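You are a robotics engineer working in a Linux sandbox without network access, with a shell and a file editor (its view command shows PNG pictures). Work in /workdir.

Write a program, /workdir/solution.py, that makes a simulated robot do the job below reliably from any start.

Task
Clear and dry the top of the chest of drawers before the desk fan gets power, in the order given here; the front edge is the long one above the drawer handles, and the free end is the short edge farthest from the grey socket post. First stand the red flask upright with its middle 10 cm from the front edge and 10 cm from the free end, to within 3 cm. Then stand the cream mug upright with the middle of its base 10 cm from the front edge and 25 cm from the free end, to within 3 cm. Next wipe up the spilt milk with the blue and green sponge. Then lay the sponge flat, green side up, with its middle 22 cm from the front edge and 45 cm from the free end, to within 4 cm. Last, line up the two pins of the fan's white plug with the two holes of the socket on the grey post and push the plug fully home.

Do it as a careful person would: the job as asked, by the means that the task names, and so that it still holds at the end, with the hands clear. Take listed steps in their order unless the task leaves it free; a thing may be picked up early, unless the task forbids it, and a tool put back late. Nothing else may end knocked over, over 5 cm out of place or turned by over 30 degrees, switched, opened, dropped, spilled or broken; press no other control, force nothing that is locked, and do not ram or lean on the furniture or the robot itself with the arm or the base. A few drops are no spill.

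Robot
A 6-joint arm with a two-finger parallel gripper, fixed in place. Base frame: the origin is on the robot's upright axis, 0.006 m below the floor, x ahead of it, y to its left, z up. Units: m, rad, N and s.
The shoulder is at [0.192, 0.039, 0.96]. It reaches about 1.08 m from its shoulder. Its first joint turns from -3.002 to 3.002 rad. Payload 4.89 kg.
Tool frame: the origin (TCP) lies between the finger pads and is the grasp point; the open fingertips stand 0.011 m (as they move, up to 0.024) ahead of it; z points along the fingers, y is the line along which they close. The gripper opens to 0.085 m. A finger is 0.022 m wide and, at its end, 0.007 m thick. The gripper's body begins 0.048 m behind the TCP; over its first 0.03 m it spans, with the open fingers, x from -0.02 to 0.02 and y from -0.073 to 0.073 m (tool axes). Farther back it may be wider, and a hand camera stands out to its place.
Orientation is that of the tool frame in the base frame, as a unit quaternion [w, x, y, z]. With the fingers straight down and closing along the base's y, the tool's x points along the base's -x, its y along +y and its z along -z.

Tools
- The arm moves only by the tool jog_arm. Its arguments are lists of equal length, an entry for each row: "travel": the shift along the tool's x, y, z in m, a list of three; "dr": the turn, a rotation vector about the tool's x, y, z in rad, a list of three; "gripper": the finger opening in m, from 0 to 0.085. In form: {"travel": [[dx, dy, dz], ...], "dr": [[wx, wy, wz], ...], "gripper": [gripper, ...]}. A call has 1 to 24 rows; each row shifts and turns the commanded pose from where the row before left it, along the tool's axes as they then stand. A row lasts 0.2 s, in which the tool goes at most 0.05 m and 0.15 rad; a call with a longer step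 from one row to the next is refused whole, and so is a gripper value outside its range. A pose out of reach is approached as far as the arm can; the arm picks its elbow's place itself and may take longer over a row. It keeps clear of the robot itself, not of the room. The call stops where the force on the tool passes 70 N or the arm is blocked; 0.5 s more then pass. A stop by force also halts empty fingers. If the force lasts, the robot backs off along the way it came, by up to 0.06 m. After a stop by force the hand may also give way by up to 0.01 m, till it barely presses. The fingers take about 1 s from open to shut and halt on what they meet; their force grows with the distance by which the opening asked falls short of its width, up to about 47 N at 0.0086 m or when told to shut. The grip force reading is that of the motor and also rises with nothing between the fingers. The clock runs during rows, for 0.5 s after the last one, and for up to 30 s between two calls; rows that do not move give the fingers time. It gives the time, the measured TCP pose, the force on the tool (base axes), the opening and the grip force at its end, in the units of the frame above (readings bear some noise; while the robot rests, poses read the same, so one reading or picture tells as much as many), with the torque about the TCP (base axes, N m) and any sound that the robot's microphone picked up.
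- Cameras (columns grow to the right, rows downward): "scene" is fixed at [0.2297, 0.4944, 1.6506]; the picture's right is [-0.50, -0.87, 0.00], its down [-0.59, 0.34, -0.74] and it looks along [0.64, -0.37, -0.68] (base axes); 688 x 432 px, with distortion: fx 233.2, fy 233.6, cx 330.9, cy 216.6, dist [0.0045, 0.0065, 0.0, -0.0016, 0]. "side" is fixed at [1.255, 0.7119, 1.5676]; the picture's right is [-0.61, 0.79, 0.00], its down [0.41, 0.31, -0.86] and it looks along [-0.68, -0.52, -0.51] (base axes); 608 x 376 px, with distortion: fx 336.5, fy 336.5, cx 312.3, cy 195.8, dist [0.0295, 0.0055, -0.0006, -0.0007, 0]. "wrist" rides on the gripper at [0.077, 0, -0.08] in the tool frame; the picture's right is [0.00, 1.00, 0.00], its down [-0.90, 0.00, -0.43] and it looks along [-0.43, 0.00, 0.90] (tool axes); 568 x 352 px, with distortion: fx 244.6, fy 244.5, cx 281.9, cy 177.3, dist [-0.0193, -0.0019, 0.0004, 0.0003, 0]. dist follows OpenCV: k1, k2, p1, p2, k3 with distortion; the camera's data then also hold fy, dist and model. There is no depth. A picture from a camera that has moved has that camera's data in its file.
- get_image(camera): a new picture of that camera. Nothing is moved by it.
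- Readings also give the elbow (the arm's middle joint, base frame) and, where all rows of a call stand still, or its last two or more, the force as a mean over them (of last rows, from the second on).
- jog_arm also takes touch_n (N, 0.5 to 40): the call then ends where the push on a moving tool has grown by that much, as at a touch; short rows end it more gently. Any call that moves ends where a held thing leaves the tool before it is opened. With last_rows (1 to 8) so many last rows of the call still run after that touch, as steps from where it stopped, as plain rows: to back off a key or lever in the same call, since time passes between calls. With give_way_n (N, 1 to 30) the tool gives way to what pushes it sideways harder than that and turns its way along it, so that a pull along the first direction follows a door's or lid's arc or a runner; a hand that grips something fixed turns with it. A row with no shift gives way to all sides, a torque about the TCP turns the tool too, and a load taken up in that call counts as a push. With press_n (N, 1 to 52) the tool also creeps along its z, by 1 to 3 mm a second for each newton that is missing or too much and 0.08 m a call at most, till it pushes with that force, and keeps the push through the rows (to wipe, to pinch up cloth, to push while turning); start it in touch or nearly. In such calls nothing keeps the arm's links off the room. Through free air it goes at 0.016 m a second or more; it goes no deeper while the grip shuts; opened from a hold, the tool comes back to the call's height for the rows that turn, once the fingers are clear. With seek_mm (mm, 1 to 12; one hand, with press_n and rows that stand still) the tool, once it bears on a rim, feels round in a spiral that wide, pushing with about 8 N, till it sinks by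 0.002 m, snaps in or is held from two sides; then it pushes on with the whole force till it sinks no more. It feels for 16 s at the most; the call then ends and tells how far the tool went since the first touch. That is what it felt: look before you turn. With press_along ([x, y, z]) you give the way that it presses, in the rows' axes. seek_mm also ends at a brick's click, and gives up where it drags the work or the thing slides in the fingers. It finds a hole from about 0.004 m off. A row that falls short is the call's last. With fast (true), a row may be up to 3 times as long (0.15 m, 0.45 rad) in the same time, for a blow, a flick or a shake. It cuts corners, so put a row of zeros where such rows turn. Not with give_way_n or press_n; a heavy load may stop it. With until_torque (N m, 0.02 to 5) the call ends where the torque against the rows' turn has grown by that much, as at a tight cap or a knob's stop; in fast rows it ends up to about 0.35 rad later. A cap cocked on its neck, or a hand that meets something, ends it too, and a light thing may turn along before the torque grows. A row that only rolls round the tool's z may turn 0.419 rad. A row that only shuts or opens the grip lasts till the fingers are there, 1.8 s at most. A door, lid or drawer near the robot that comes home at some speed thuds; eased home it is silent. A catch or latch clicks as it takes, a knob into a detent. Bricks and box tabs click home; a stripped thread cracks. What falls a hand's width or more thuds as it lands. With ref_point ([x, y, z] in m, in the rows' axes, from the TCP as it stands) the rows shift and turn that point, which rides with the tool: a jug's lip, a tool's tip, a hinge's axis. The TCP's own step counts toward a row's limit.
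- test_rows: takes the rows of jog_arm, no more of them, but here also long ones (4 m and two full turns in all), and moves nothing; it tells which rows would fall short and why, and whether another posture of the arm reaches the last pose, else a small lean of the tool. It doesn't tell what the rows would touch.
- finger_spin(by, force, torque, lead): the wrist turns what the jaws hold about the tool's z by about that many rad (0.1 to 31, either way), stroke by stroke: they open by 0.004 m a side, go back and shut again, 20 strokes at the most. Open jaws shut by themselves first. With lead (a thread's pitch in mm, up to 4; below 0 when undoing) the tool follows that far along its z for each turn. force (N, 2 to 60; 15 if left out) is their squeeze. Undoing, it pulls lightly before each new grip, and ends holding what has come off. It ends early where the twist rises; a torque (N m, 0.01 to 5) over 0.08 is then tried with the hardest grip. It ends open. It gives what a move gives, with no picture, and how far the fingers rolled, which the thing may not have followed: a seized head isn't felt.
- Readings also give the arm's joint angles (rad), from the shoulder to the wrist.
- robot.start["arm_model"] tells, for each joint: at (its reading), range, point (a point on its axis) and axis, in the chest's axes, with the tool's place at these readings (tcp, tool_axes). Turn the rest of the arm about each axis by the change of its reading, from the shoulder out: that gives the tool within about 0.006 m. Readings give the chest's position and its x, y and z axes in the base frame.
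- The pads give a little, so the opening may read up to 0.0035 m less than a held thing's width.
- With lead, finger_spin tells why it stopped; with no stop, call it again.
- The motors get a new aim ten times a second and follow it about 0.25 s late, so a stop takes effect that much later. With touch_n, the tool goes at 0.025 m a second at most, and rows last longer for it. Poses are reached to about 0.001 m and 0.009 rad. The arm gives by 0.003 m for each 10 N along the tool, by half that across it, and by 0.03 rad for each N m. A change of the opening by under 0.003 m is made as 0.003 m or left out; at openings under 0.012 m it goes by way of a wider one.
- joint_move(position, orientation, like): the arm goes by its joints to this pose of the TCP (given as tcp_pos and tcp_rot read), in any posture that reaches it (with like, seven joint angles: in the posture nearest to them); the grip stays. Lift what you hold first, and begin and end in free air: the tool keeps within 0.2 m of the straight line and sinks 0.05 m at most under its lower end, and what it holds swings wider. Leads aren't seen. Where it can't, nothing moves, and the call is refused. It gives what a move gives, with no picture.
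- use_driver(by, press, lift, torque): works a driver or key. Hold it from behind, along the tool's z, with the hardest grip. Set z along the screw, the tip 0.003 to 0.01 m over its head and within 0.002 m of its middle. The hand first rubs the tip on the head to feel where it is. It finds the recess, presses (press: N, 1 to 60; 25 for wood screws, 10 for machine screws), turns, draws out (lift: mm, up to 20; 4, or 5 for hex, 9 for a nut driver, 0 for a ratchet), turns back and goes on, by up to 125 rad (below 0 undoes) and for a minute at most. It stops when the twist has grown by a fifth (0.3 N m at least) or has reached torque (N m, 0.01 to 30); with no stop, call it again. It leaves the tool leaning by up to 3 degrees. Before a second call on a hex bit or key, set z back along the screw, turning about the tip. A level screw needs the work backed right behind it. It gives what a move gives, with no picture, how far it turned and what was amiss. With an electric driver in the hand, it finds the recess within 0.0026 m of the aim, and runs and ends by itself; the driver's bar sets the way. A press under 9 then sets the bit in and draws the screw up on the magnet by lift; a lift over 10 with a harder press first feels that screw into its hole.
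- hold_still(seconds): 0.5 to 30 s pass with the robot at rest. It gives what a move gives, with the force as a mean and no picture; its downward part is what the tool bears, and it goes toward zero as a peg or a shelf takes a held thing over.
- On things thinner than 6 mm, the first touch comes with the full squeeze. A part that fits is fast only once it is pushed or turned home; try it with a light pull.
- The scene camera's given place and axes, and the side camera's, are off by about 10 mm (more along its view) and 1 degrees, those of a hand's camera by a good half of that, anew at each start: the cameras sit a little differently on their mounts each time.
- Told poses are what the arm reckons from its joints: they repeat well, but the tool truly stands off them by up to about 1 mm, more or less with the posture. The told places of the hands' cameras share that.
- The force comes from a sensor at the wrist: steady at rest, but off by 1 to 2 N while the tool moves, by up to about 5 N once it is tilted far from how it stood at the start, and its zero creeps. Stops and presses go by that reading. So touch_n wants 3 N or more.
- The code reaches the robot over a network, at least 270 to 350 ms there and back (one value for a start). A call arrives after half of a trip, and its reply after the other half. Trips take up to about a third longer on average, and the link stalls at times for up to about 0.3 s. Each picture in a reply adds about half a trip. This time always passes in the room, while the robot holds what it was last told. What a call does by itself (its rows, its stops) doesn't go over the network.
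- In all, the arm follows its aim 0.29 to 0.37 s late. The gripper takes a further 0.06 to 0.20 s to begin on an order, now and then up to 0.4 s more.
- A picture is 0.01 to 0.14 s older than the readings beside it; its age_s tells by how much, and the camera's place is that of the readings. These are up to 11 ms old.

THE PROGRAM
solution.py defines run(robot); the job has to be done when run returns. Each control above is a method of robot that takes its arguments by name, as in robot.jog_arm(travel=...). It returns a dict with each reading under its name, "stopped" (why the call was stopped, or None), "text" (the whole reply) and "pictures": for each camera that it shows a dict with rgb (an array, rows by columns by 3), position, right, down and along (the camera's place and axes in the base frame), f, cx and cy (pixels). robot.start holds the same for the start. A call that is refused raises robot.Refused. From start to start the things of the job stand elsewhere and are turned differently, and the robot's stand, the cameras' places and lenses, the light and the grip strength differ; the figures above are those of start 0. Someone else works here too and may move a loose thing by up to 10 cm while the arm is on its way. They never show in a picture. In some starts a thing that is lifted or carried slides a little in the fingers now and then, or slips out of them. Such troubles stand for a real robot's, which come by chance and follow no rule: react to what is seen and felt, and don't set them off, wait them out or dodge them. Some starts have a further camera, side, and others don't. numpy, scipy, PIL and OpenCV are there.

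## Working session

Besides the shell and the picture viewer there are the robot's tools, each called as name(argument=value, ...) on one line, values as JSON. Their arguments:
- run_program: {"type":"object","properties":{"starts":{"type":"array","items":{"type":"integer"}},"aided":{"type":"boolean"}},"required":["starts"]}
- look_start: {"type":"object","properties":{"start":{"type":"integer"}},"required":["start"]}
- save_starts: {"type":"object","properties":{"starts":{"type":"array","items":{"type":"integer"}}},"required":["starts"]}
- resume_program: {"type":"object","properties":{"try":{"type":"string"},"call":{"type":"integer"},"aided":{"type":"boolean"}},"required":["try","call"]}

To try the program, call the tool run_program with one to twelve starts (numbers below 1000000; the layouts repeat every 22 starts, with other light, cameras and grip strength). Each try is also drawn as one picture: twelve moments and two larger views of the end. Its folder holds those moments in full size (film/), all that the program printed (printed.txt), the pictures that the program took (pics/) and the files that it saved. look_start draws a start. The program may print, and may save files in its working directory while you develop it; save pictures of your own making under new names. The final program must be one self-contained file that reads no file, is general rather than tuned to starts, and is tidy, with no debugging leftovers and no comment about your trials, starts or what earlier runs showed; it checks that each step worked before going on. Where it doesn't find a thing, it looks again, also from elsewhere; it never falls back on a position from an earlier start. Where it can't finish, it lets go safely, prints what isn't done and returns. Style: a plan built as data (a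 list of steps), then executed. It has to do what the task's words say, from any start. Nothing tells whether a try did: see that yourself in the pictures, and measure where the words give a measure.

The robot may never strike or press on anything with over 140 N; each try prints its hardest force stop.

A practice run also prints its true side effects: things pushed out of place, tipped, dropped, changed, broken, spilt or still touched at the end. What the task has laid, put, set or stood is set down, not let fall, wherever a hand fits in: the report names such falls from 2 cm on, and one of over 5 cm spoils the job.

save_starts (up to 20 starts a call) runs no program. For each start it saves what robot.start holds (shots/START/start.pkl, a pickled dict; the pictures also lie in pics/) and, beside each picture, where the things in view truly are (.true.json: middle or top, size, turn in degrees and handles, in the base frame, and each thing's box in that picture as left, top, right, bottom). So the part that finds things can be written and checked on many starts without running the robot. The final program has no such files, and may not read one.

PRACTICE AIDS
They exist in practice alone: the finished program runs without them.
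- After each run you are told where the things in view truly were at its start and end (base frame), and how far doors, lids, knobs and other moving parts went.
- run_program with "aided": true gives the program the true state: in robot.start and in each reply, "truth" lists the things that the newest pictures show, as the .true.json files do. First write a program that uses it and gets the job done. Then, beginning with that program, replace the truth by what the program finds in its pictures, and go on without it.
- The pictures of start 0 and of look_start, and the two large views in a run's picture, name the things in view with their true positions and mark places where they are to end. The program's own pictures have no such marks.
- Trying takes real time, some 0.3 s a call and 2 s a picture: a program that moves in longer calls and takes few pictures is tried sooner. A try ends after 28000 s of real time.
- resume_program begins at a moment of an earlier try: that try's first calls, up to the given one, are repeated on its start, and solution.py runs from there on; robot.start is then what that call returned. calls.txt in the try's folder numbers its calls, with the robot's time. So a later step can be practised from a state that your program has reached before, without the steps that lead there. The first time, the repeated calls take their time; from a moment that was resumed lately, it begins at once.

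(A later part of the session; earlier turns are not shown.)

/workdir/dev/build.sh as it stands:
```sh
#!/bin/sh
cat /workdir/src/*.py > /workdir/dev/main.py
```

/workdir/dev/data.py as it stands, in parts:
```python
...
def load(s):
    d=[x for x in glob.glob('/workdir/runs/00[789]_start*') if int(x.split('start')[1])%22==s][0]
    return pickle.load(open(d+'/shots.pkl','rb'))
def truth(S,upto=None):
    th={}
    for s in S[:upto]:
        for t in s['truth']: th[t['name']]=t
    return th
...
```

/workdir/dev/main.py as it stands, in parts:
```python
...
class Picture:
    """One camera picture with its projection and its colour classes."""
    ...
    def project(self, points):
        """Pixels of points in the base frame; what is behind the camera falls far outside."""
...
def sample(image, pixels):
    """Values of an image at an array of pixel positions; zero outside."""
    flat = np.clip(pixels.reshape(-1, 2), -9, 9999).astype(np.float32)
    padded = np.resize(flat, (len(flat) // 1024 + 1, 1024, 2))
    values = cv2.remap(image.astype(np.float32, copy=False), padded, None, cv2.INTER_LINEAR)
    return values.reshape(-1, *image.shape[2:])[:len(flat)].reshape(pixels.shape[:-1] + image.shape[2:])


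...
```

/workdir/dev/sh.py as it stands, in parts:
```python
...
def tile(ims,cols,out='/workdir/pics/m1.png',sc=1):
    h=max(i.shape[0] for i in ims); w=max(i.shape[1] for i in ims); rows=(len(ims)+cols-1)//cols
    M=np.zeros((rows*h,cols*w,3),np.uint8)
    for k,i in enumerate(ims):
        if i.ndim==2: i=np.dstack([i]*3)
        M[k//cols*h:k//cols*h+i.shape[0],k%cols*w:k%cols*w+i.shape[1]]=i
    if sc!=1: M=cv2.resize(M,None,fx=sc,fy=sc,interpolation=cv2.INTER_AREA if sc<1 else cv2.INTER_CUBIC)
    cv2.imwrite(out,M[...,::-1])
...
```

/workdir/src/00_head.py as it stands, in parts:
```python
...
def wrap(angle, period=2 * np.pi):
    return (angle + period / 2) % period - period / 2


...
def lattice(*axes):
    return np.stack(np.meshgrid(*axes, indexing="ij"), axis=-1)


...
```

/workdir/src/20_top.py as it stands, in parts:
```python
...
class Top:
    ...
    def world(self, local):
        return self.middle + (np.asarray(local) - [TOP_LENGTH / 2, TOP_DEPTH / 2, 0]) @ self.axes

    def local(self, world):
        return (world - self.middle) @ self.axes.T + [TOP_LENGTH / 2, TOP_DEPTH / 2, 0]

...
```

```bash
cd /workdir && cat src/20_top.py src/30_things.py
```

```text
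# ---------------------------------------------------------------- the top of the chest

@dataclass
class Top:
    """The chest's top. Its own axes: along from the free end, back from the front edge, up."""
    middle: np.ndarray
    yaw: float
    post_side: int = 1

    @property
    def back(self):
        return level(self.yaw)

    @property
    def along(self):
        return level(self.yaw - self.post_side * np.pi / 2)

    @property
    def axes(self):
        return np.array([self.along, self.back, UP])

    @property
    def height(self):
        return self.middle[2]

    def world(self, local):
        return self.middle + (np.asarray(local) - [TOP_LENGTH / 2, TOP_DEPTH / 2, 0]) @ self.axes

    def local(self, world):
        return (world - self.middle) @ self.axes.T + [TOP_LENGTH / 2, TOP_DEPTH / 2, 0]

    def over(self, point, height=0.0):
        return np.array([point[0], point[1], self.height + height])


def guess_top(pictures):
    """Rough place of the top: the height and pose at which its colour best fills a rectangle of its size."""
    cell, best = 0.015, (0.0, None)
    masks = [p.top_colour() for p in pictures]
    patch = lattice(*[np.arange(-40, 41) * cell] * 2)
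    for height in np.arange(0.80, 1.05, 0.03):
        points = lattice(np.arange(-0.5, 1.7, cell), np.arange(-1.3, 1.3, cell), [height])[:, :, 0]
        hits, seen = votes(pictures, masks, points)
        share = np.where(seen > 0, hits / np.maximum(seen, 1) - 0.35, 0).astype(np.float32)
        for yaw in np.radians(np.arange(-90, 90, 3)):
            beyond = np.maximum(np.abs(patch @ level(yaw)[:2]) - TOP_DEPTH / 2,
                                np.abs(patch @ level(yaw + np.pi / 2)[:2]) - TOP_LENGTH / 2)
            stencil = np.select([beyond < -0.05, beyond < 0, beyond < 0.05], [0.25, 1, -1], 0)
            match = cv2.filter2D(share, -1, (stencil / np.abs(stencil).sum()).astype(np.float32))
            if match.max() > best[0]:
                middle = points[np.unravel_index(np.argmax(match), match.shape)]
                best = match.max(), Top(middle, yaw if level(yaw) @ middle > 0 else wrap(yaw + np.pi))
    return best[1] if best[0] > 0.2 else None


def straight_edges(edges, step):
    """Points along straight edges (from, to, across), with the edge's direction and the way across it."""
    rows = []
    for first, last, across in np.array(edges, float):
        count = int(np.linalg.norm(last - first) / step)
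        rows += [(first + (last - first) * k / count, unit(last - first), across) for k in range(2, count - 1)]
    return np.moveaxis(np.array(rows), 1, 0)


def pixel_normals(picture, points, tangents, across):
    pixels = picture.project(points)
    normals = unit(picture.project(points + 0.001 * tangents) - pixels) @ [[0, 1], [-1, 0]]
    side = np.sum(normals * (picture.project(points + 0.001 * across) - pixels), axis=1)
    return pixels, normals * np.sign(side)[:, None]


def finger_edges(picture):
    """The outline of the open fingertips, in the base frame, for a picture of the hand camera."""
    edges = []
    for side in (-1, 1):
        y, tip = side * OPEN / 2, 0.011
        edges += [([0.011, y + side * 0.007, tip], [0.011, y, tip], [0, 0, -1]),
                  ([0.011, y, tip], [-0.011, y, tip], [0, side, 0]),
                  ([-0.011, y, tip], [-0.011, y, -0.02], [0, side, 0])]
    points, tangents, across = straight_edges(edges, 0.0007)
    place, axes = picture.tool
    return place + points @ axes.T, tangents @ axes.T, across @ axes.T


def guess_mount(pictures):
    """Rough shift of the hand camera on its mount, from where the dark fingers show."""
    picture = pictures[0]
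    shade = cv2.GaussianBlur(np.mean([np.minimum(p.r, 130) for p in pictures], axis=0), (0, 0), 1.5)
    points, tangents, across = finger_edges(picture)
    _, normals = pixel_normals(picture, points, tangents, across)
    shifts = lattice(*[np.arange(-0.021, 0.022, 0.0015)] * 3).reshape(-1, 3)
    picture.lens.offset = np.zeros(6)
    pixels = picture.project(points[::2] - (shifts @ picture.axes.T)[:, None])
    contrast = sample(shade, pixels - 2.5 * normals[::2]) - sample(shade, pixels + 2.5 * normals[::2])
    picture.lens.offset[:3] = shifts[np.argmax(contrast.sum(axis=1))]


def fit_top(pictures, top, calibrate):
    """Fit the top's edges in the pictures; with calibrate, the fingertips and the camera's mount as well."""
    lens, long, deep = pictures[0].lens, TOP_LENGTH, TOP_DEPTH
    rim, tangents, outward = straight_edges(
        [([0, 0, 0], [long, 0, 0], [0, -1, 0]), ([0, deep, 0], [long, deep, 0], [0, 1, 0]),
         ([0, 0, 0], [0, deep, 0], [-1, 0, 0]), ([long, 0, 0], [long, deep, 0], [1, 0, 0])], 0.006)
    fingers = [finger_edges(p) for p in pictures]
    leeway = np.repeat([0.005, 0.01], 3) * (1 if calibrate else 1e-3)

    def apply(x):
        lens.offset = x[4:].copy()
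        return Top(x[:3].copy(), x[3], top.post_side)

    def misfit(x):
        points = apply(x).world(rim)
        gaps = [np.sum((p.project(np.vstack([points, tips[0]])[kept]) - found) * normals, axis=1)
                for p, tips, (kept, found, normals) in zip(pictures, fingers, edges)]
        return np.concatenate(gaps + [np.tile(x[4:] / leeway / 10, 100)])

    state = np.r_[top.middle, top.yaw, lens.offset]
    for reach in (16, 9, 4, 2):
        edges = []
        for p, tips in zip(pictures, fingers):
            sides = top.world(rim), tangents @ top.axes, outward @ top.axes
            pixels, normals = pixel_normals(p, *map(np.vstack, zip(sides, tips)))
            offsets, strength = nearest_edges(p.rgb[..., 0] - p.rgb[..., 2], pixels, normals, reach)
            found = pixels + offsets[:, None] * normals
            usable = np.where(np.arange(len(found)) < len(rim), p.shows(found), calibrate)
            kept = usable & (strength > 4) & (sample(p.top_colour(), found - 4 * normals) > 0.5)
            edges.append((kept, found[kept], normals[kept]))
        fit = least_squares(misfit, state, loss="cauchy", f_scale=max(0.6, reach / 5), x_scale=0.01)
        state = fit.x
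        top = apply(state)
    return top if np.sum(np.abs(fit.fun[:-600]) < 1.5) > 40 * len(pictures) else None


# ---------------------------------------------------------------- flask, mug and sponge

def lathe(profile, count=36):
    """Points on a round body, from its (radius, height) profile."""
    ring = level(np.arange(count) * 2 * np.pi / count)
    return np.vstack([ring * radius + UP * height for radius, height in profile])


def outline(picture, points, spacing=2.0):
    """Points of a convex body on its outline in a picture, their pixels and the outward normals there."""
    pixels = picture.project(points)
    hull = cv2.convexHull(pixels.astype(np.float32), returnPoints=False)[:, 0]
    hull = np.append(hull, hull[0])
    sides = np.diff(pixels[hull], axis=0)
    run = np.r_[0, np.cumsum(np.linalg.norm(sides, axis=1))]
    at = np.linspace(0, run[-1], int(np.clip(run[-1] / spacing, 16, 240)), endpoint=False)
    normals = unit(sides)[np.searchsorted(run, at, side="right") - 1] @ [[0, -1], [1, 0]]
    rim = np.column_stack([np.interp(at, run, c) for c in points[hull].T])
    return rim, picture.project(rim), normals


def fit_outline(pictures, body, place, axes, freedom, reaches, find_edges):
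    """Move a convex body till its outline lies on edges of the pictures.

    freedom has a column (shift, turn) for each way it may move, as long as that move is likely.
    Gives the pose and the share of the outline that has found an edge.
    """
    for reach in reaches:
        slopes, gaps, count = [], [], 0
        for picture in pictures:
            rim, pixels, normals = outline(picture, place + body @ axes.T)
            offsets, shown, clear = find_edges(picture, pixels, normals, reach)
            moves = freedom[:3].T[:, None] + np.cross(freedom[3:].T[:, None], rim - place)
            slope = np.sum((picture.project(rim + 0.01 * moves) - pixels) * normals, axis=2).T / 0.01
            slopes.append(slope[shown & clear])
            gaps.append(offsets[shown & clear])
            count += shown.sum()
        slopes, gaps = np.vstack(slopes), np.concatenate(gaps)
        step = np.zeros(freedom.shape[1])
        for scale in np.geomspace(reach, max(0.5, reach / 5), 5):
            weighted = slopes.T / (1 + ((gaps - slopes @ step) / scale) ** 2)
            step = np.linalg.solve(weighted @ slopes + 4 * np.eye(len(step)), weighted @ gaps)
        place, axes = place + freedom[:3] @ step, turn(freedom[3:] @ step) @ axes
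    return place, axes, np.sum(np.abs(gaps - slopes @ step) < 1.2) / max(count, 1)


def colour_edges(picture, pixels, normals, reach):
    offsets, strength = nearest_edges(np.sqrt(picture.rgb + 8), pixels, normals, reach)
    return offsets, picture.shows(pixels), strength > 0.3


def find_upright(pictures, top, parts, profile):
    """Foot of a standing round thing. parts: (points inside it, a mask for each picture, least share on it)."""
    spots = top.world(lattice(np.arange(0, TOP_LENGTH, 0.008), np.arange(0, TOP_DEPTH, 0.008), [0])).reshape(-1, 3)
    for _ in range(2):
        shares = []
        for points, masks, _ in parts:
            hits, seen = votes(pictures, masks, spots[:, None] + points)
            shares.append(hits.sum(axis=1) / (seen.sum(axis=1) + 0.15 * len(points) * len(pictures)))
        best = np.argmax(np.sum(shares, axis=0))
        foot = spots[best]
        spots = foot + lattice(*[np.arange(-5, 6) * 0.002] * 2, [0]).reshape(-1, 3)
    if any(share[best] < part[2] for share, part in zip(shares, parts)):
        return None
    foot, _, fitting = fit_outline(pictures, lathe(profile), foot, np.eye(3), np.eye(6)[:, :2] * 0.01,
                                   (10, 6, 3, 2), colour_edges)
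    find_upright.debug = [s[best] for s in shares], fitting
    return foot if fitting > 0.4 else None


def find_flask(pictures, top):
    red = [p.flask_colour() for p in pictures]
    black = [(p.r < 1.3 * p.g) & (p.g < 120) for p in pictures]
    body = lathe([(0.031, z) for z in (0.01, 0.07, 0.13, 0.19)], 6)
    parts = [(body, red, 0.1), (body, [r | k for r, k in zip(red, black)], 0.5),
             (lathe([(0.031, 0.21), (0.028, 0.255)], 6), black, 0.5)]
    return find_upright(pictures, top, parts, FLASK_PROFILE)


def find_mug(pictures, top):
    body = lathe([(0.033, z) for z in (0.012, 0.05, 0.09)], 8)
    return find_upright(pictures, top, [(body, [p.mug_colour() for p in pictures], 0.45)], MUG_PROFILE)


def find_handle(pictures, foot):
    """The direction in which the mug's handle stands out."""
    angles = np.radians(np.arange(0, 360, 5))
    bow = np.array([(0.06, 0.078), (0.07, 0.068), (0.073, 0.055), (0.068, 0.04)])
    points = foot + level(angles)[:, None] * bow[:, :1] + UP * bow[:, 1:]
    masks = []
    for p in pictures:
        mask = p.mug_colour().astype(np.float32) - p.top_colour()
        cup = p.project(foot + lathe([(MUG_RADIUS + 0.002, 0), (MUG_RADIUS + 0.002, MUG_HEIGHT)]))
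        masks.append(cv2.fillConvexPoly(mask, cv2.convexHull(cup.astype(np.int32)), 0))
    score = votes(pictures, masks, points)[0].sum(axis=1)
    return angles[np.argmax(ndimage.gaussian_filter1d(score, 1, mode="wrap"))]


def find_sponge(pictures, top):
    """Middle and long direction of the sponge, where it lies flat with its green side up."""
    best = 0.03, None
    for p in pictures:
        green = biggest_part(cv2.morphologyEx(p.green().astype(np.uint8), cv2.MORPH_OPEN, disc(1)))
        if green.sum() < 100:
            continue
        face = p.on_plane(np.argwhere(green)[:, ::-1], top.middle + UP * (SPONGE[2] - 0.003))
        corners = cv2.boxPoints(cv2.minAreaRect(face[:, :2].astype(np.float32) * 1000)) / 1000
        short, long = sorted([corners[1] - corners[0], corners[2] - corners[1]], key=np.linalg.norm)
        misfit = abs(np.linalg.norm(long) - SPONGE[0]) + abs(np.linalg.norm(short) - SPONGE[1])
        if misfit < best[0]:
            best = misfit, (top.over(corners.mean(axis=0)), float(heading(long)))
    return best[1]
```

```bash
cd /workdir && cat dev/xlib.py dev/data.py dev/sh.py && cat solution.py && nproc && free -g
```

```text
import numpy as np, pickle, os
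from scipy.spatial.transform import Rotation as Rot
np.set_printoptions(precision=4,suppress=True,linewidth=160)
Z=np.array([0,0,1.])
def pose(r):
    w,x,y,z=r['tcp_rot']; return np.array(r['tcp_pos']),Rot.from_quat([x,y,z,w]).as_matrix()
LOG=open('log.txt','w')
def log(*a): print(*a,file=LOG,flush=True)
class Arm:
    def __init__(s,robot):
        s.r=robot; s.last=robot.start; s.p,s.R=pose(robot.start); s.g=0.085; s.th={}; s.note(robot.start); s.shots=[]
    def note(s,r):
        for t in r.get('truth',[]): s.th[t['name']]=t
    def rep(s,tag):
        r=s.last; pm,Rm=pose(r)
        extra=[l for l in r['text'].split('\n') if l.split(':')[0] not in ('time','tcp_pos','tcp_rot','wrist_force','moment','grip_width','finger_force','joint angles','elbow','chest position','chest axes',"joints allow a turn about the tool's z of")]
        log(tag,r['time'],pm,'err',(pm-s.p)*1000,'F',r['wrist_force'],'M',r['moment'],'g',r['grip_width'],r['finger_force'],'q',np.round(r['joint angles'],2).tolist(),extra)
    def path(s,pts,g=None,step=.045,turn=.14,tag='go',**kw):
        if g is not None: s.g=g
        T=[];W=[]
        for p,R in pts:
            R=s.R if R is None else R
            rv=Rot.from_matrix(s.R.T@R).as_rotvec(); d=np.array(p)-s.p
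            n=int(max(1,np.ceil(np.linalg.norm(d)/step),np.ceil(np.linalg.norm(rv)/turn)))
            Rc=s.R.copy()
            for i in range(n):
                T.append((Rc.T@d/n).tolist()); W.append((rv/n).tolist()); Rc=Rc@Rot.from_rotvec(rv/n).as_matrix()
            s.p=np.array(p,float); s.R=R
        for i in range(0,len(T),24):
            t=T[i:i+24]
            s.last=s.r.jog_arm(travel=t,dr=W[i:i+24],gripper=[s.g]*len(t),**kw)
            s.note(s.last); s.rep(tag)
            if s.last['stopped']: break
        if kw or s.last['stopped']: s.p,s.R=pose(s.last)
        return s.last
    def go(s,p,R=None,**kw): return s.path([(p,R)],**kw)
    def grip(s,g): return s.go(s.p,g=g,tag='grip')
    def shot(s,cam='wrist',tag=''):
        r=s.r.get_image(camera=cam); s.note(r)
        s.shots.append(dict(cam=cam,tag=tag,pic=r['pictures'][cam],pose=pose(s.last),width=s.last['grip_width'],truth=r.get('truth')))
        pickle.dump(s.shots,open('shots.pkl','wb'))
        return r
    def look(s,t,R,dist,tag=''):
        c=t-R@np.array([-.43,0,.9])*dist
        s.go(c-R@np.array([.077,0,-.08]),R)
        return s.shot(tag=tag)
def down(yaw,tilt=0):
    return Rot.from_euler('z',yaw).as_matrix()@np.diag([-1.,1,-1])@Rot.from_euler('y',tilt).as_matrix()
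def chest(A):
    c=A.th['chest top']; a=np.radians(c['yaw']); u=np.array([np.cos(a),np.sin(a),0]); v=np.array([-u[1],u[0],0])
    o=np.array(c['top'])-u*.437-v*.234
    return o,u,v,a+np.pi/2
def ik(p,R):
    B=np.array([.06,0,.96]); z=R[:,2]; W=p-.242*z-B
    q1=np.arctan2(W[1],W[0])-np.arcsin(min(1,.134/np.hypot(W[0],W[1])))
    n=np.array([-np.sin(q1),np.cos(q1),0]); f=np.array([n[1],-n[0],0])
    e=np.cross(z,n); s=np.linalg.norm(e); e/=s
    W1=W-.1*e; d=np.hypot(W1@f,W1[2])
    q6=np.arctan2(np.cross(-e,R[:,0])@z,-e@R[:,0])
    return d,q6,s
CAM=np.array([.077,0,-.08])
def view(A,c,yaw,pitch,tag,hmin):
    R=down(yaw,.445-np.radians(pitch)); c=c.copy()
    while ik(c-R@CAM,R)[0]>.79:
        if c[2]>hmin: c[2]-=.01
        else: c[:2]*=.98
    A.go(c-R@CAM,R); return A.shot(tag=tag)
import glob,pickle,numpy as np
def load(s):
    d=[x for x in glob.glob('/workdir/runs/00[789]_start*') if int(x.split('start')[1])%22==s][0]
    return pickle.load(open(d+'/shots.pkl','rb'))
def truth(S,upto=None):
    th={}
    for s in S[:upto]:
        for t in s['truth']: th[t['name']]=t
    return th
def frame(th):
    c=th['chest top']; so=np.array(th['socket']['centre'])-c['top']
    a=np.arctan2(so[1],so[0])-np.arctan2(.073-.234,.9005-.437)
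    u=np.array([np.cos(a),np.sin(a),0]); v=np.array([-u[1],u[0],0])
    return np.array(c['top'])-u*.437-v*.234,u,v
import sys,pickle,cv2,numpy as np
def tile(ims,cols,out='/workdir/pics/m1.png',sc=1):
    h=max(i.shape[0] for i in ims); w=max(i.shape[1] for i in ims); rows=(len(ims)+cols-1)//cols
    M=np.zeros((rows*h,cols*w,3),np.uint8)
    for k,i in enumerate(ims):
        if i.ndim==2: i=np.dstack([i]*3)
        M[k//cols*h:k//cols*h+i.shape[0],k%cols*w:k%cols*w+i.shape[1]]=i
    if sc!=1: M=cv2.resize(M,None,fx=sc,fy=sc,interpolation=cv2.INTER_AREA if sc<1 else cv2.INTER_CUBIC)
    cv2.imwrite(out,M[...,::-1])
if __name__=='__main__':
    tags=sys.argv[1].split(','); ims=[]
    for d in sys.argv[4:]:
        ims+=[s['pic']['rgb'] for s in pickle.load(open(d+'/shots.pkl','rb')) if s['tag'] in tags]
    tile(ims,int(sys.argv[2]),sc=float(sys.argv[3]))
import sys; sys.path.insert(0,'/workdir/dev')
from xlib import *
def run(robot):
    A=Arm(robot)
    A.go([A.p[0],A.p[1],1.40])
    view(A,np.array([.40,.05,1.55]),0,25,'first',1.3)
    o,u,v,a=chest(A); rad=np.radians
    P=lambda x,y,z:o+x*u+y*v+z*Z
    def survey(tag):
        view(A,P(.44,.14,.58),a,18,tag,o[2]+.48)
        view(A,P(.05,.04,.48),a-rad(70),22,tag,o[2]+.42)
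        view(A,P(.22,.06,.42),a+rad(80),22,tag,o[2]+.42)
        view(A,P(.44,-.06,.52),a,35,tag,o[2]+.42)
        view(A,P(.84,.02,.48),a+rad(55),25,tag,o[2]+.42)
        view(A,P(.66,.04,.42),a-rad(85),30,tag,o[2]+.40)
    survey('survey')
    A.go(P(.45,.05,.36),down(a))
    def centre(n):
        m=A.th[n]; y=np.radians(m.get('yaw',0)); c=np.array(m['centre']); c[2]=o[2]
        return c-np.array([np.cos(y),np.sin(y),0])*(.019 if n=='mug' else 0)
    for n,goal,h in (('vacuum flask',P(.1,.093,0),.228),('mug',P(.25,.093,0),.068)):
        for k in range(4):
            c=centre(n)
            if np.linalg.norm(c-goal)<.015 or A.th[n]['tilt']>5: break
            A.go(c+Z*.36); A.go(c+Z*(h+.13)); A.shot(tag=n)
            if np.linalg.norm(centre(n)-c)>.003: log('MOVED',n,centre(n)-c); c=centre(n)
            A.go(c+Z*(h+.07)); A.shot(tag=n)
            if np.linalg.norm(centre(n)-c)>.003: log('MOVED late',n,centre(n)-c); continue
            if A.go(c+Z*h,touch_n=6)['stopped']: log('TOUCH'); A.go(A.p+Z*.1); A.shot(); continue
            A.grip(0)
            r=A.go(c+Z*(h+.035),step=.01); A.shot(tag='held '+n); log('LIFT',n,A.last['wrist_force'],A.last['finger_force'],A.th[n]['foot_top_z'][0]-o[2])
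            if not r['stopped']: r=A.go(goal+Z*(h+.035),step=.02)
            if r['stopped']: log('SLIP',n)
            else: A.go(A.p-Z*.05,touch_n=5); log('SET',n,A.p[2]-o[2]-h)
            A.grip(.085); A.go(A.p+Z*.12); A.shot(tag=n); log('AFTER',A.th[n])
        A.go([A.p[0],A.p[1],o[2]+.36])
    c=centre('sponge'); A.go(c+Z*.33); A.shot(tag='sponge')
    A.go(P(.45,.05,.36))
    survey('survey2')
    A.go(P(.52,.09,.25),down(a)); A.go(P(.52,.09,.14)); A.shot(tag='milk')
    pl=np.array(A.th['desk fan plug']['centre']); x,y=(pl-o)@u,(pl-o)@v
    def at(cu,cv,cz,tag='plug',t=pl):
        c=P(cu,cv,cz); d=t-c
        view(A,c,np.arctan2(d[1],d[0]),np.degrees(np.arctan2(np.hypot(d[0],d[1]),-d[2]))+5,tag,o[2]+cz)
    at(x-.15,y-.02,.17)
    at(min(x-.06,.74),y-.12,.19)
    A.go(A.p+Z*.06)
    view(A,P(min(x,.79),max(y-.03,.01),.24),a,12,'plug',o[2]+.24)
    view(A,P(min(x+.09,.80),y-.09,.22),a+rad(30),30,'plug',o[2]+.22)
    A.go(P(.7,.05,.22),down(a))
    view(A,P(min(x-.06,.74),.12,.22),a-rad(100),20,'plug',o[2]+.22)
    so=np.array(A.th['socket']['centre'])
    at(.72,.08,.25,'socket',so)
    at(.75,-.03,.23,'socket',so)
2
               total        used        free      shared  buff/cache   available
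Mem:               3           0           2           0           0           3
Swap:              0           0           0
```

```bash
cd /workdir; cat dev/t_things.py; python3 dev/sh.py survey2 3 1 runs/008_start12
```

```text
from data import *; import main as M, time
np.set_printoptions(precision=2,suppress=True,linewidth=200)
cal=pickle.load(open('cal.pkl','rb')); out={}
for s in range(22):
    if s==19: continue
    S=load(s); top,lens=cal[s]; pic=lambda x:M.Picture(x['pic'],lens)
    for n,f in(('vacuum flask',M.find_flask),('mug',M.find_mug),('sponge',M.find_sponge)):
        near=[i for i,x in enumerate(S) if x['tag']==n]
        for name,idx in [('survey',[1,2,4,5]),('one',[4])]+[('near%d'%min(k,2),[i]) for k,i in enumerate(near)]:
            m=truth(S,idx[-1]+1)[n]; y=np.radians(m.get('yaw',0)); c=np.array(m['centre'])-M.level(y)*(.019 if n=='mug' else 0)
            pics=[pic(S[i]) for i in idx]; r=f(pics,top)
            if r is None: print(s,n,name,'none'); continue
            if n=='sponge':
                k=np.array(m['corners'])[:,:2]; e=max(k[1]-k[0],k[2]-k[1],key=np.linalg.norm); ex=[np.degrees(M.wrap(r[1]-M.heading(e),np.pi))]; r=r[0]
            else:
                ex=[*M.find_upright.debug[0],M.find_upright.debug[1]]
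                if n=='mug': ex.append(np.degrees(M.wrap(M.find_handle(pics,r)-y)))
            out.setdefault((n,name),[]).append(np.r_[((r-c)@top.axes.T)[:2]*1000,ex])
for k,a in out.items(): print(*k,np.min(a,0),np.median(a,0),np.max(a,0))
```

View /workdir/pics/m1.png

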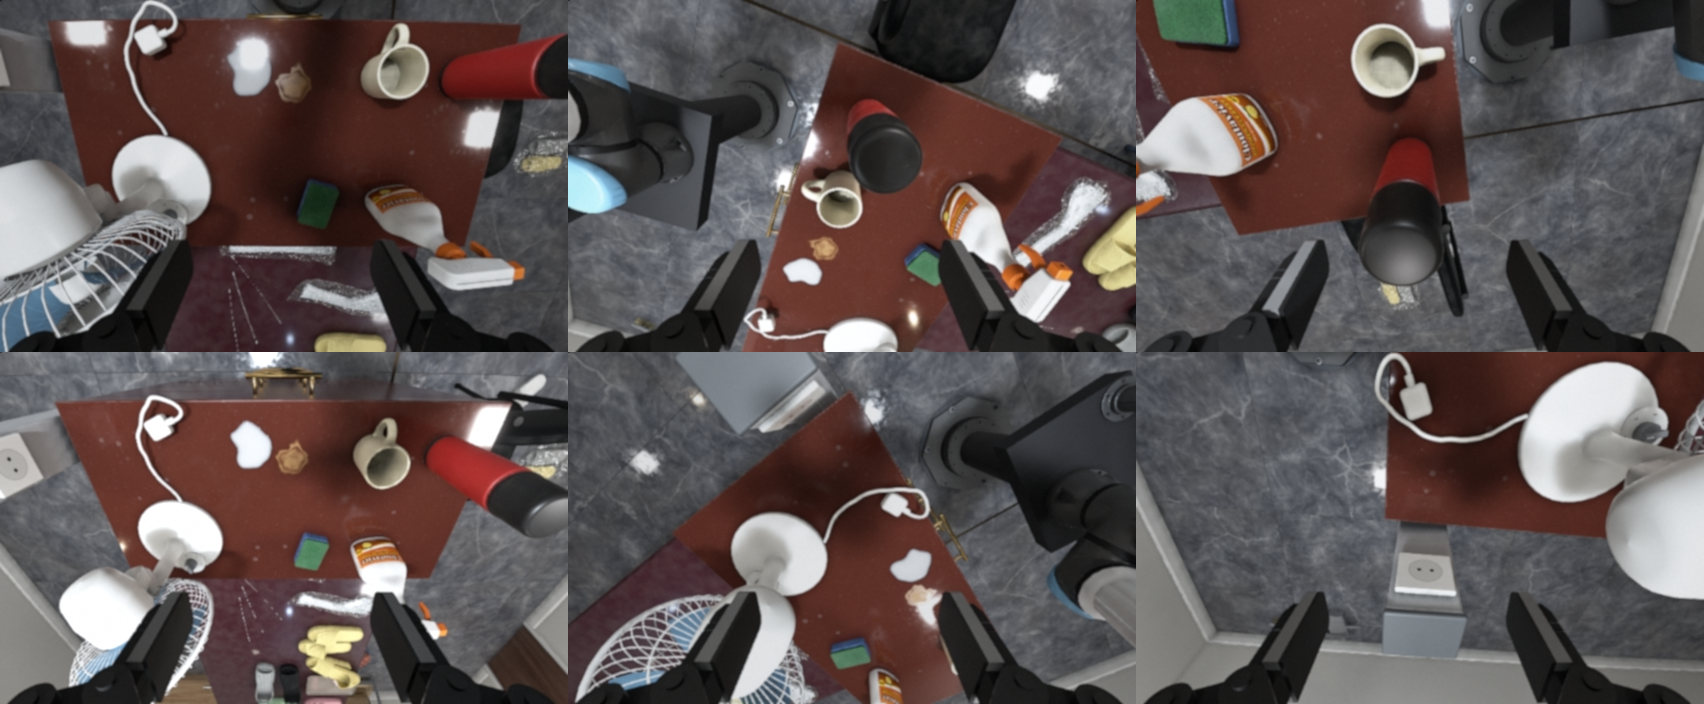

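```bash
cd /workdir/dev && cat > t_plugview.py <<'E'
from data import *; import main as M, cv2, sys
from sh import tile
cal=pickle.load(open('cal.pkl','rb')); ims=[]
k=int(sys.argv[1])
for s in range(22):
    S=load(s); 
    if s not in cal: continue
    top,lens=cal[s]; idx=[i for i,x in enumerate(S) if x['tag']=='plug']
    p=M.Picture(S[idx[k]]['pic'],lens); t=truth(S,idx[k]+1)['desk fan plug']
    if s==0: print(t)
    c=top.local(np.array(t['centre']))
    g=M.lattice(c[1]+np.linspace(.11,-.11,280),c[0]+np.linspace(-.11,.11,280),[0.01])[:,:,0][...,[1,0,2]]
    im=M.sample(p.rgb,p.project(top.world(g))).clip(0,255).astype(np.uint8).copy()
    cv2.putText(im,'%d u%.2f v%.2f t%d'%(s,c[0],c[1],t['tilt']),(2,14),0,.5,(255,255,0),1); ims.append(im)
tile(ims,6)
E
./build.sh; python3 t_plugview.py 2
```

```text
{'name': 'desk fan plug', 'centre': [0.512, -0.303, 0.948], 'size': [0.036, 0.04, 0.043], 'yaw': 53.0, 'tilt': 7, 'foot_top_z': [0.924, 0.971]}
```

View /workdir/pics/m1.png

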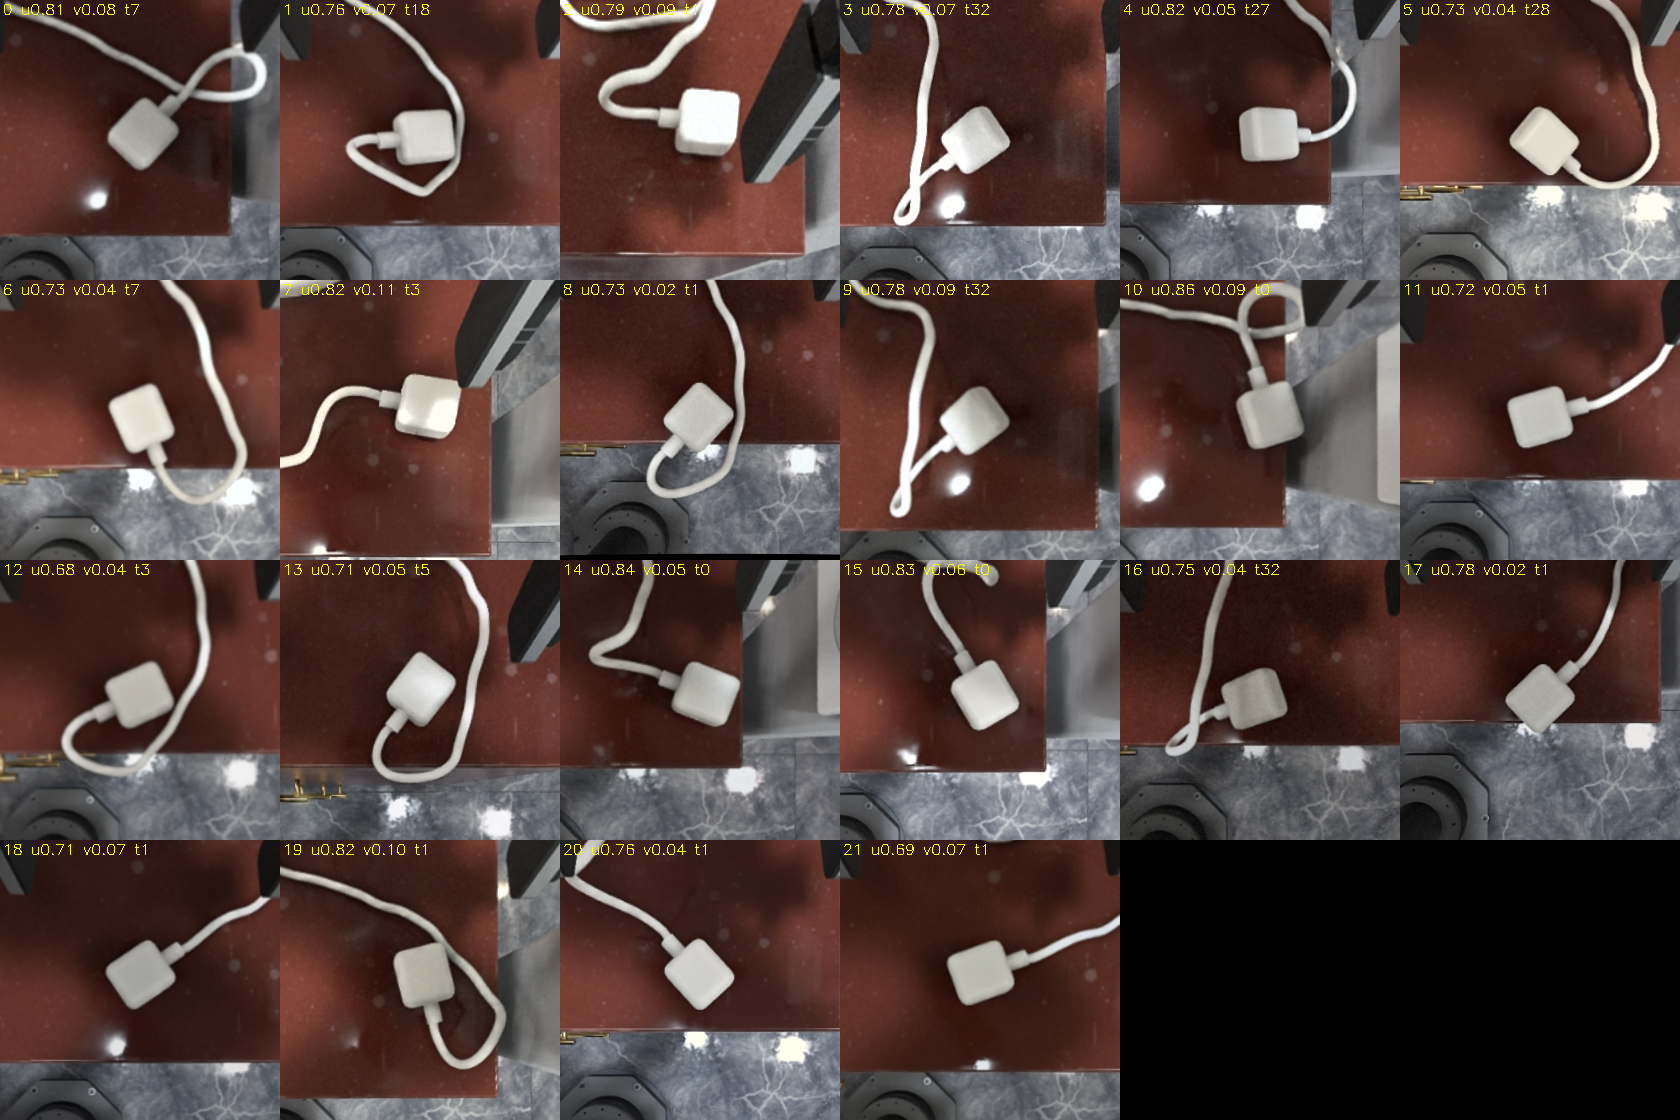

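```bash
cd /workdir/dev && cat > t_x.py <<'E'
from data import *; import main as M, cv2, sys
from sh import tile
cal=pickle.load(open('cal.pkl','rb')); ims=[]
np.set_printoptions(precision=2,suppress=True,linewidth=200)
for s in range(22):
    S=load(s); top,lens=cal[s]; th=truth(S,8)
    if s==0: print({k:v for k,v in th.items() if 'fan' in k or 'post' in k or 'socket' in k or 'spray' in k}); print(list(th))
    f=th['desk fan']; b=[v for k,v in th.items() if 'spray' in k][0]
    st=pickle.load(open('/workdir/shots/%d/start.pkl'%s,'rb'))
    print(s,top.local(np.array(f['centre']))[:2],round(np.degrees(M.wrap(np.radians(f['yaw'])-top.yaw))),top.local(np.array(b['centre']))[:2],round(np.degrees(M.wrap(np.radians(b['yaw'])-top.yaw))),st['chest position'][2],top.local(np.array([.06,0,.96])),end=' | ' if s%2==0 else '\n')
print(st['arm_model'])
for s in (3,10,8):
    S=load(s)
    for x in S:
        if x['tag']=='plug': ims.append(x['pic']['rgb'][20:300,120:450])
tile(ims,5)
E
python3 t_x.py
```

```text
{'desk fan plug': {'name': 'desk fan plug', 'centre': [0.512, -0.303, 0.948], 'size': [0.036, 0.04, 0.043], 'yaw': 53.0, 'tilt': 7, 'foot_top_z': [0.924, 0.971]}, 'socket': {'name': 'socket', 'centre': [0.521, -0.4, 1.056], 'size': [0.084, 0.084, 0.022], 'yaw': -174.0, 'tilt': 90, 'foot_top_z': [1.014, 1.098]}, 'desk fan vanes': {'name': 'desk fan vanes', 'centre': [0.772, -0.16, 1.191], 'moves': 'turns', 'axis': [-0.9, -0.44, 0.0], 'pivot': [0.748, -0.172, 1.191], 'now': -0.0, 'shut_open': [0.0, 180.0]}, 'spray bottle trigger': {'name': 'spray bottle trigger', 'centre': [0.706, 0.36, 1.152], 'handles': [[0.704, 0.366, 1.146]], 'moves': 'turns', 'axis': [-0.96, -0.28, 0.0], 'pivot': [0.707, 0.356, 1.174], 'now': -0.0, 'shut_open': [0.0, 20.0]}, 'desk fan': {'name': 'desk fan',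 'centre': [0.734, -0.178, 1.126], 'size': [0.268, 0.22, 0.399], 'yaw': 116.0, 'tilt': 0, 'foot_top_z': [0.926, 1.325], 'handles': [[0.739, -0.176, 1.064]]}, 'spray bottle': {'name': 'spray bottle', 'centre': [0.716, 0.324, 1.061], 'size': [0.111, 0.058, 0.27], 'yaw': -74.0, 'tilt': 0, 'foot_top_z': [0.926, 1.196]}, 'desk fan cord': {'name': 'desk fan cord', 'centre': [0.576, -0.292, 0.944], 'corners': [[0.568, -0.375, 0.971], [0.631, -0.162, 0.938], [0.631, -0.162, 0.938], [0.547, -0.374, 0.971]], 'top_z': 0.973}, 'desk fan speed dial': {'name': 'desk fan speed dial', 'centre': [0.797, -0.147, 0.974], 'handles': [[0.797, -0.147, 0.972]], 'moves': 'turns', 'axis': [0.0, 0.0, -1.0], 'pivot': [0.797, -0.147, 0.962], 'now': 0.0, 'shut_open': [0.0, 120.0]}}
['vacuum flask', 'chest top', 'mug', 'sponge', 'desk fan plug', 'socket', 'flask cup', 'desk fan vanes', 'spray bottle trigger', 'desk fan', 'spray bottle', 'desk fan cord', 'desk fan speed dial']Traceback (most recent call last):
  File "/workdir/dev/t_x.py", line 10, in <module>
    print(s,top.local(np.array(f['centre']))[:2],round(np.degrees(M.wrap(np.radians(f['yaw'])-top.yaw))),top.local(np.array(b['centre']))[:2],round(np.degrees(M.wrap(np.radians(b['yaw'])-top.yaw))),st['chest position'][2],top.local(np.array([.06,0,.96])),end=' | ' if s%2==0 else '\n')
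                                                                                                                                                                                 ~^^^^^^^
KeyError: 'yaw'
```

View /workdir/pics/m1.png

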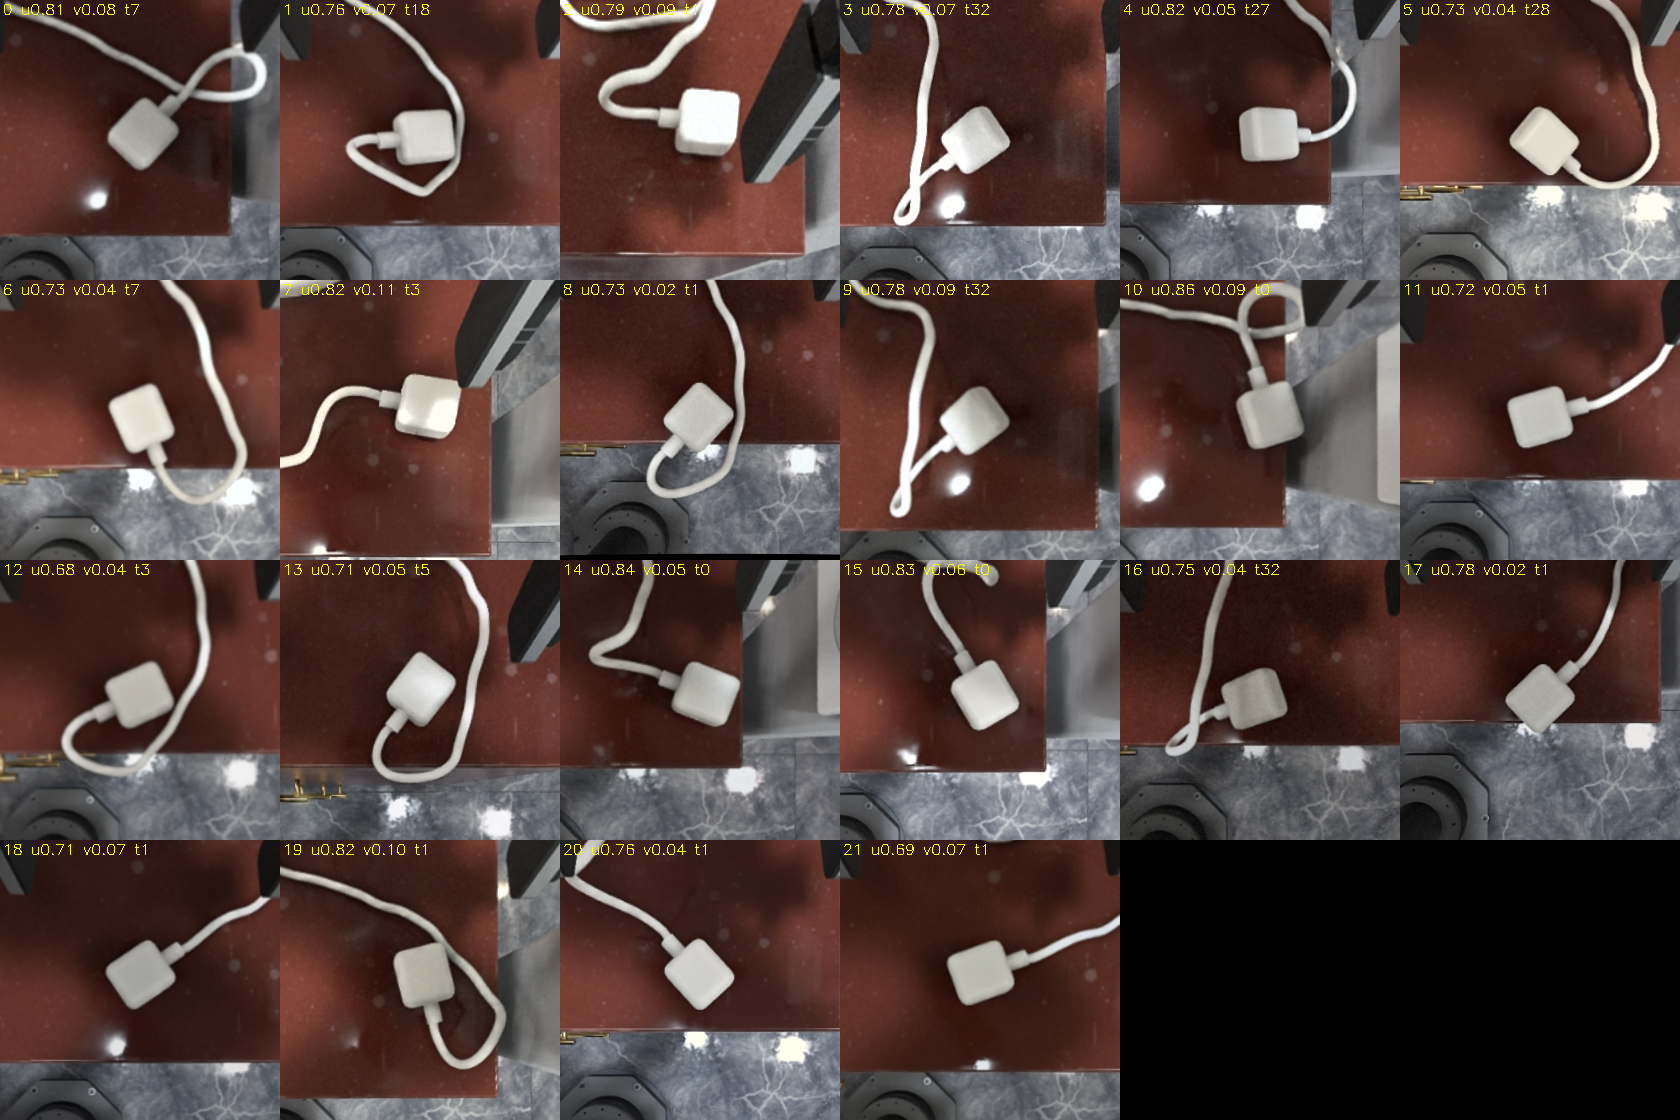

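```bash
cd /workdir/dev && sed -i "s/b=\[v for k,v in th.items() if 'spray' in k\]\[0\]/b=th['spray bottle']/; /if s==0: print/d" t_x.py && python3 t_x.py
```

```text
0 [0.71 0.31] 110 [0.2  0.35] -80 0.96 [ 0.46 -0.34  0.03] | 1 [0.7  0.31] 110 [0.2  0.35] -80 0.96 [ 0.36 -0.33  0.05]
2 [0.71 0.31] 110 [0.21 0.35] -80 0.9598 [ 0.39 -0.4   0.04] | 3 [0.71 0.31] 110 [0.2  0.35] -80 0.96 [ 0.44 -0.39  0.03]
4 [0.71 0.31] 110 [0.2  0.35] -80 0.96 [ 0.38 -0.32  0.04] | 5 [0.7  0.31] 110 [0.2  0.35] -80 0.96 [ 0.35 -0.39  0.04]
6 [0.71 0.31] 110 [0.2  0.35] -80 0.9599 [ 0.45 -0.38  0.05] | 7 [0.71 0.31] 110 [0.2  0.35] -80 0.9602 [ 0.38 -0.41  0.04]
8 [0.7  0.31] 110 [0.2  0.35] -80 0.96 [ 0.45 -0.36  0.03] | 9 [0.7  0.31] 110 [0.2  0.35] -80 0.96 [ 0.44 -0.4   0.04]
10 [0.7  0.31] 110 [0.2  0.35] -80 0.9599 [ 0.45 -0.39  0.03] | 11 [0.7  0.31] 110 [0.2  0.35] -80 0.96 [ 0.38 -0.35  0.05]
12 [0.7  0.31] 110 [0.2  0.35] -80 0.9599 [ 0.37 -0.34  0.05] | 13 [0.71 0.31] 110 [0.2  0.35] -80 0.9598 [ 0.44 -0.4   0.05]
14 [0.7  0.31] 110 [0.2  0.35] -80 0.9599 [ 0.36 -0.39  0.05] | 15 [0.71 0.31] 110 [0.2  0.35] -80 0.9599 [ 0.41 -0.35  0.05]
16 [0.71 0.31] 110 [0.2  0.35] -80 0.9601 [ 0.42 -0.38  0.05] | 17 [0.71 0.31] 110 [0.2  0.35] -80 0.96 [ 0.37 -0.35  0.04]
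18 [0.71 0.31] 110 [0.2  0.35] -80 0.96 [ 0.44 -0.35  0.03] | 19 [0.71 0.31] 110 [0.2  0.35] -80 0.96 [ 0.36 -0.37  0.03]
20 [0.71 0.31] 110 [0.2  0.35] -80 0.9601 [ 0.41 -0.39  0.05] | 21 [0.7  0.31] 110 [0.2  0.35] -80 0.9599 [ 0.4  -0.32  0.04]
{'at': [0.48171, -0.3262, 0.0, 1.46608, 1.14214, 1.57115, 0.48189], 'range': [[-2.96706, 2.96706], [-1.65806, 1.95477], [0.0, 0.0], [0.03491, 2.86234], [-1.15192, 4.76475], [-2.96706, 2.96706], [-3.05433, 3.05433]], 'point': [[0.06, 0.0, 0.0], [-0.0039, 0.1223, 0.0], [-0.0039, 0.1223, 0.0], [-0.064, -0.0569, 0.4026], [0.2517, 0.1081, 0.5663], [0.1928, 0.2207, 0.5663], [0.2817, 0.2671, 0.4666]], 'axis': [[0.0, 0.0, 1.0], [-0.4633, 0.8862, 0.0], [0.0, 0.0, 0.0], [-0.4633, 0.8862, 0.0], [0.4633, -0.8862, 0.0], [-0.8862, -0.4633, -0.0023], [0.0022, 0.0008, -1.0]], 'slides': [False, False, False, False, False, False, False], 'tcp': [0.282, 0.2672, 0.3245], 'tool_axes': [[-1.0, 0.0001, -0.0022], [0.0001, 1.0, 0.0008], [0.0022, 0.0008, -1.0]]}
```

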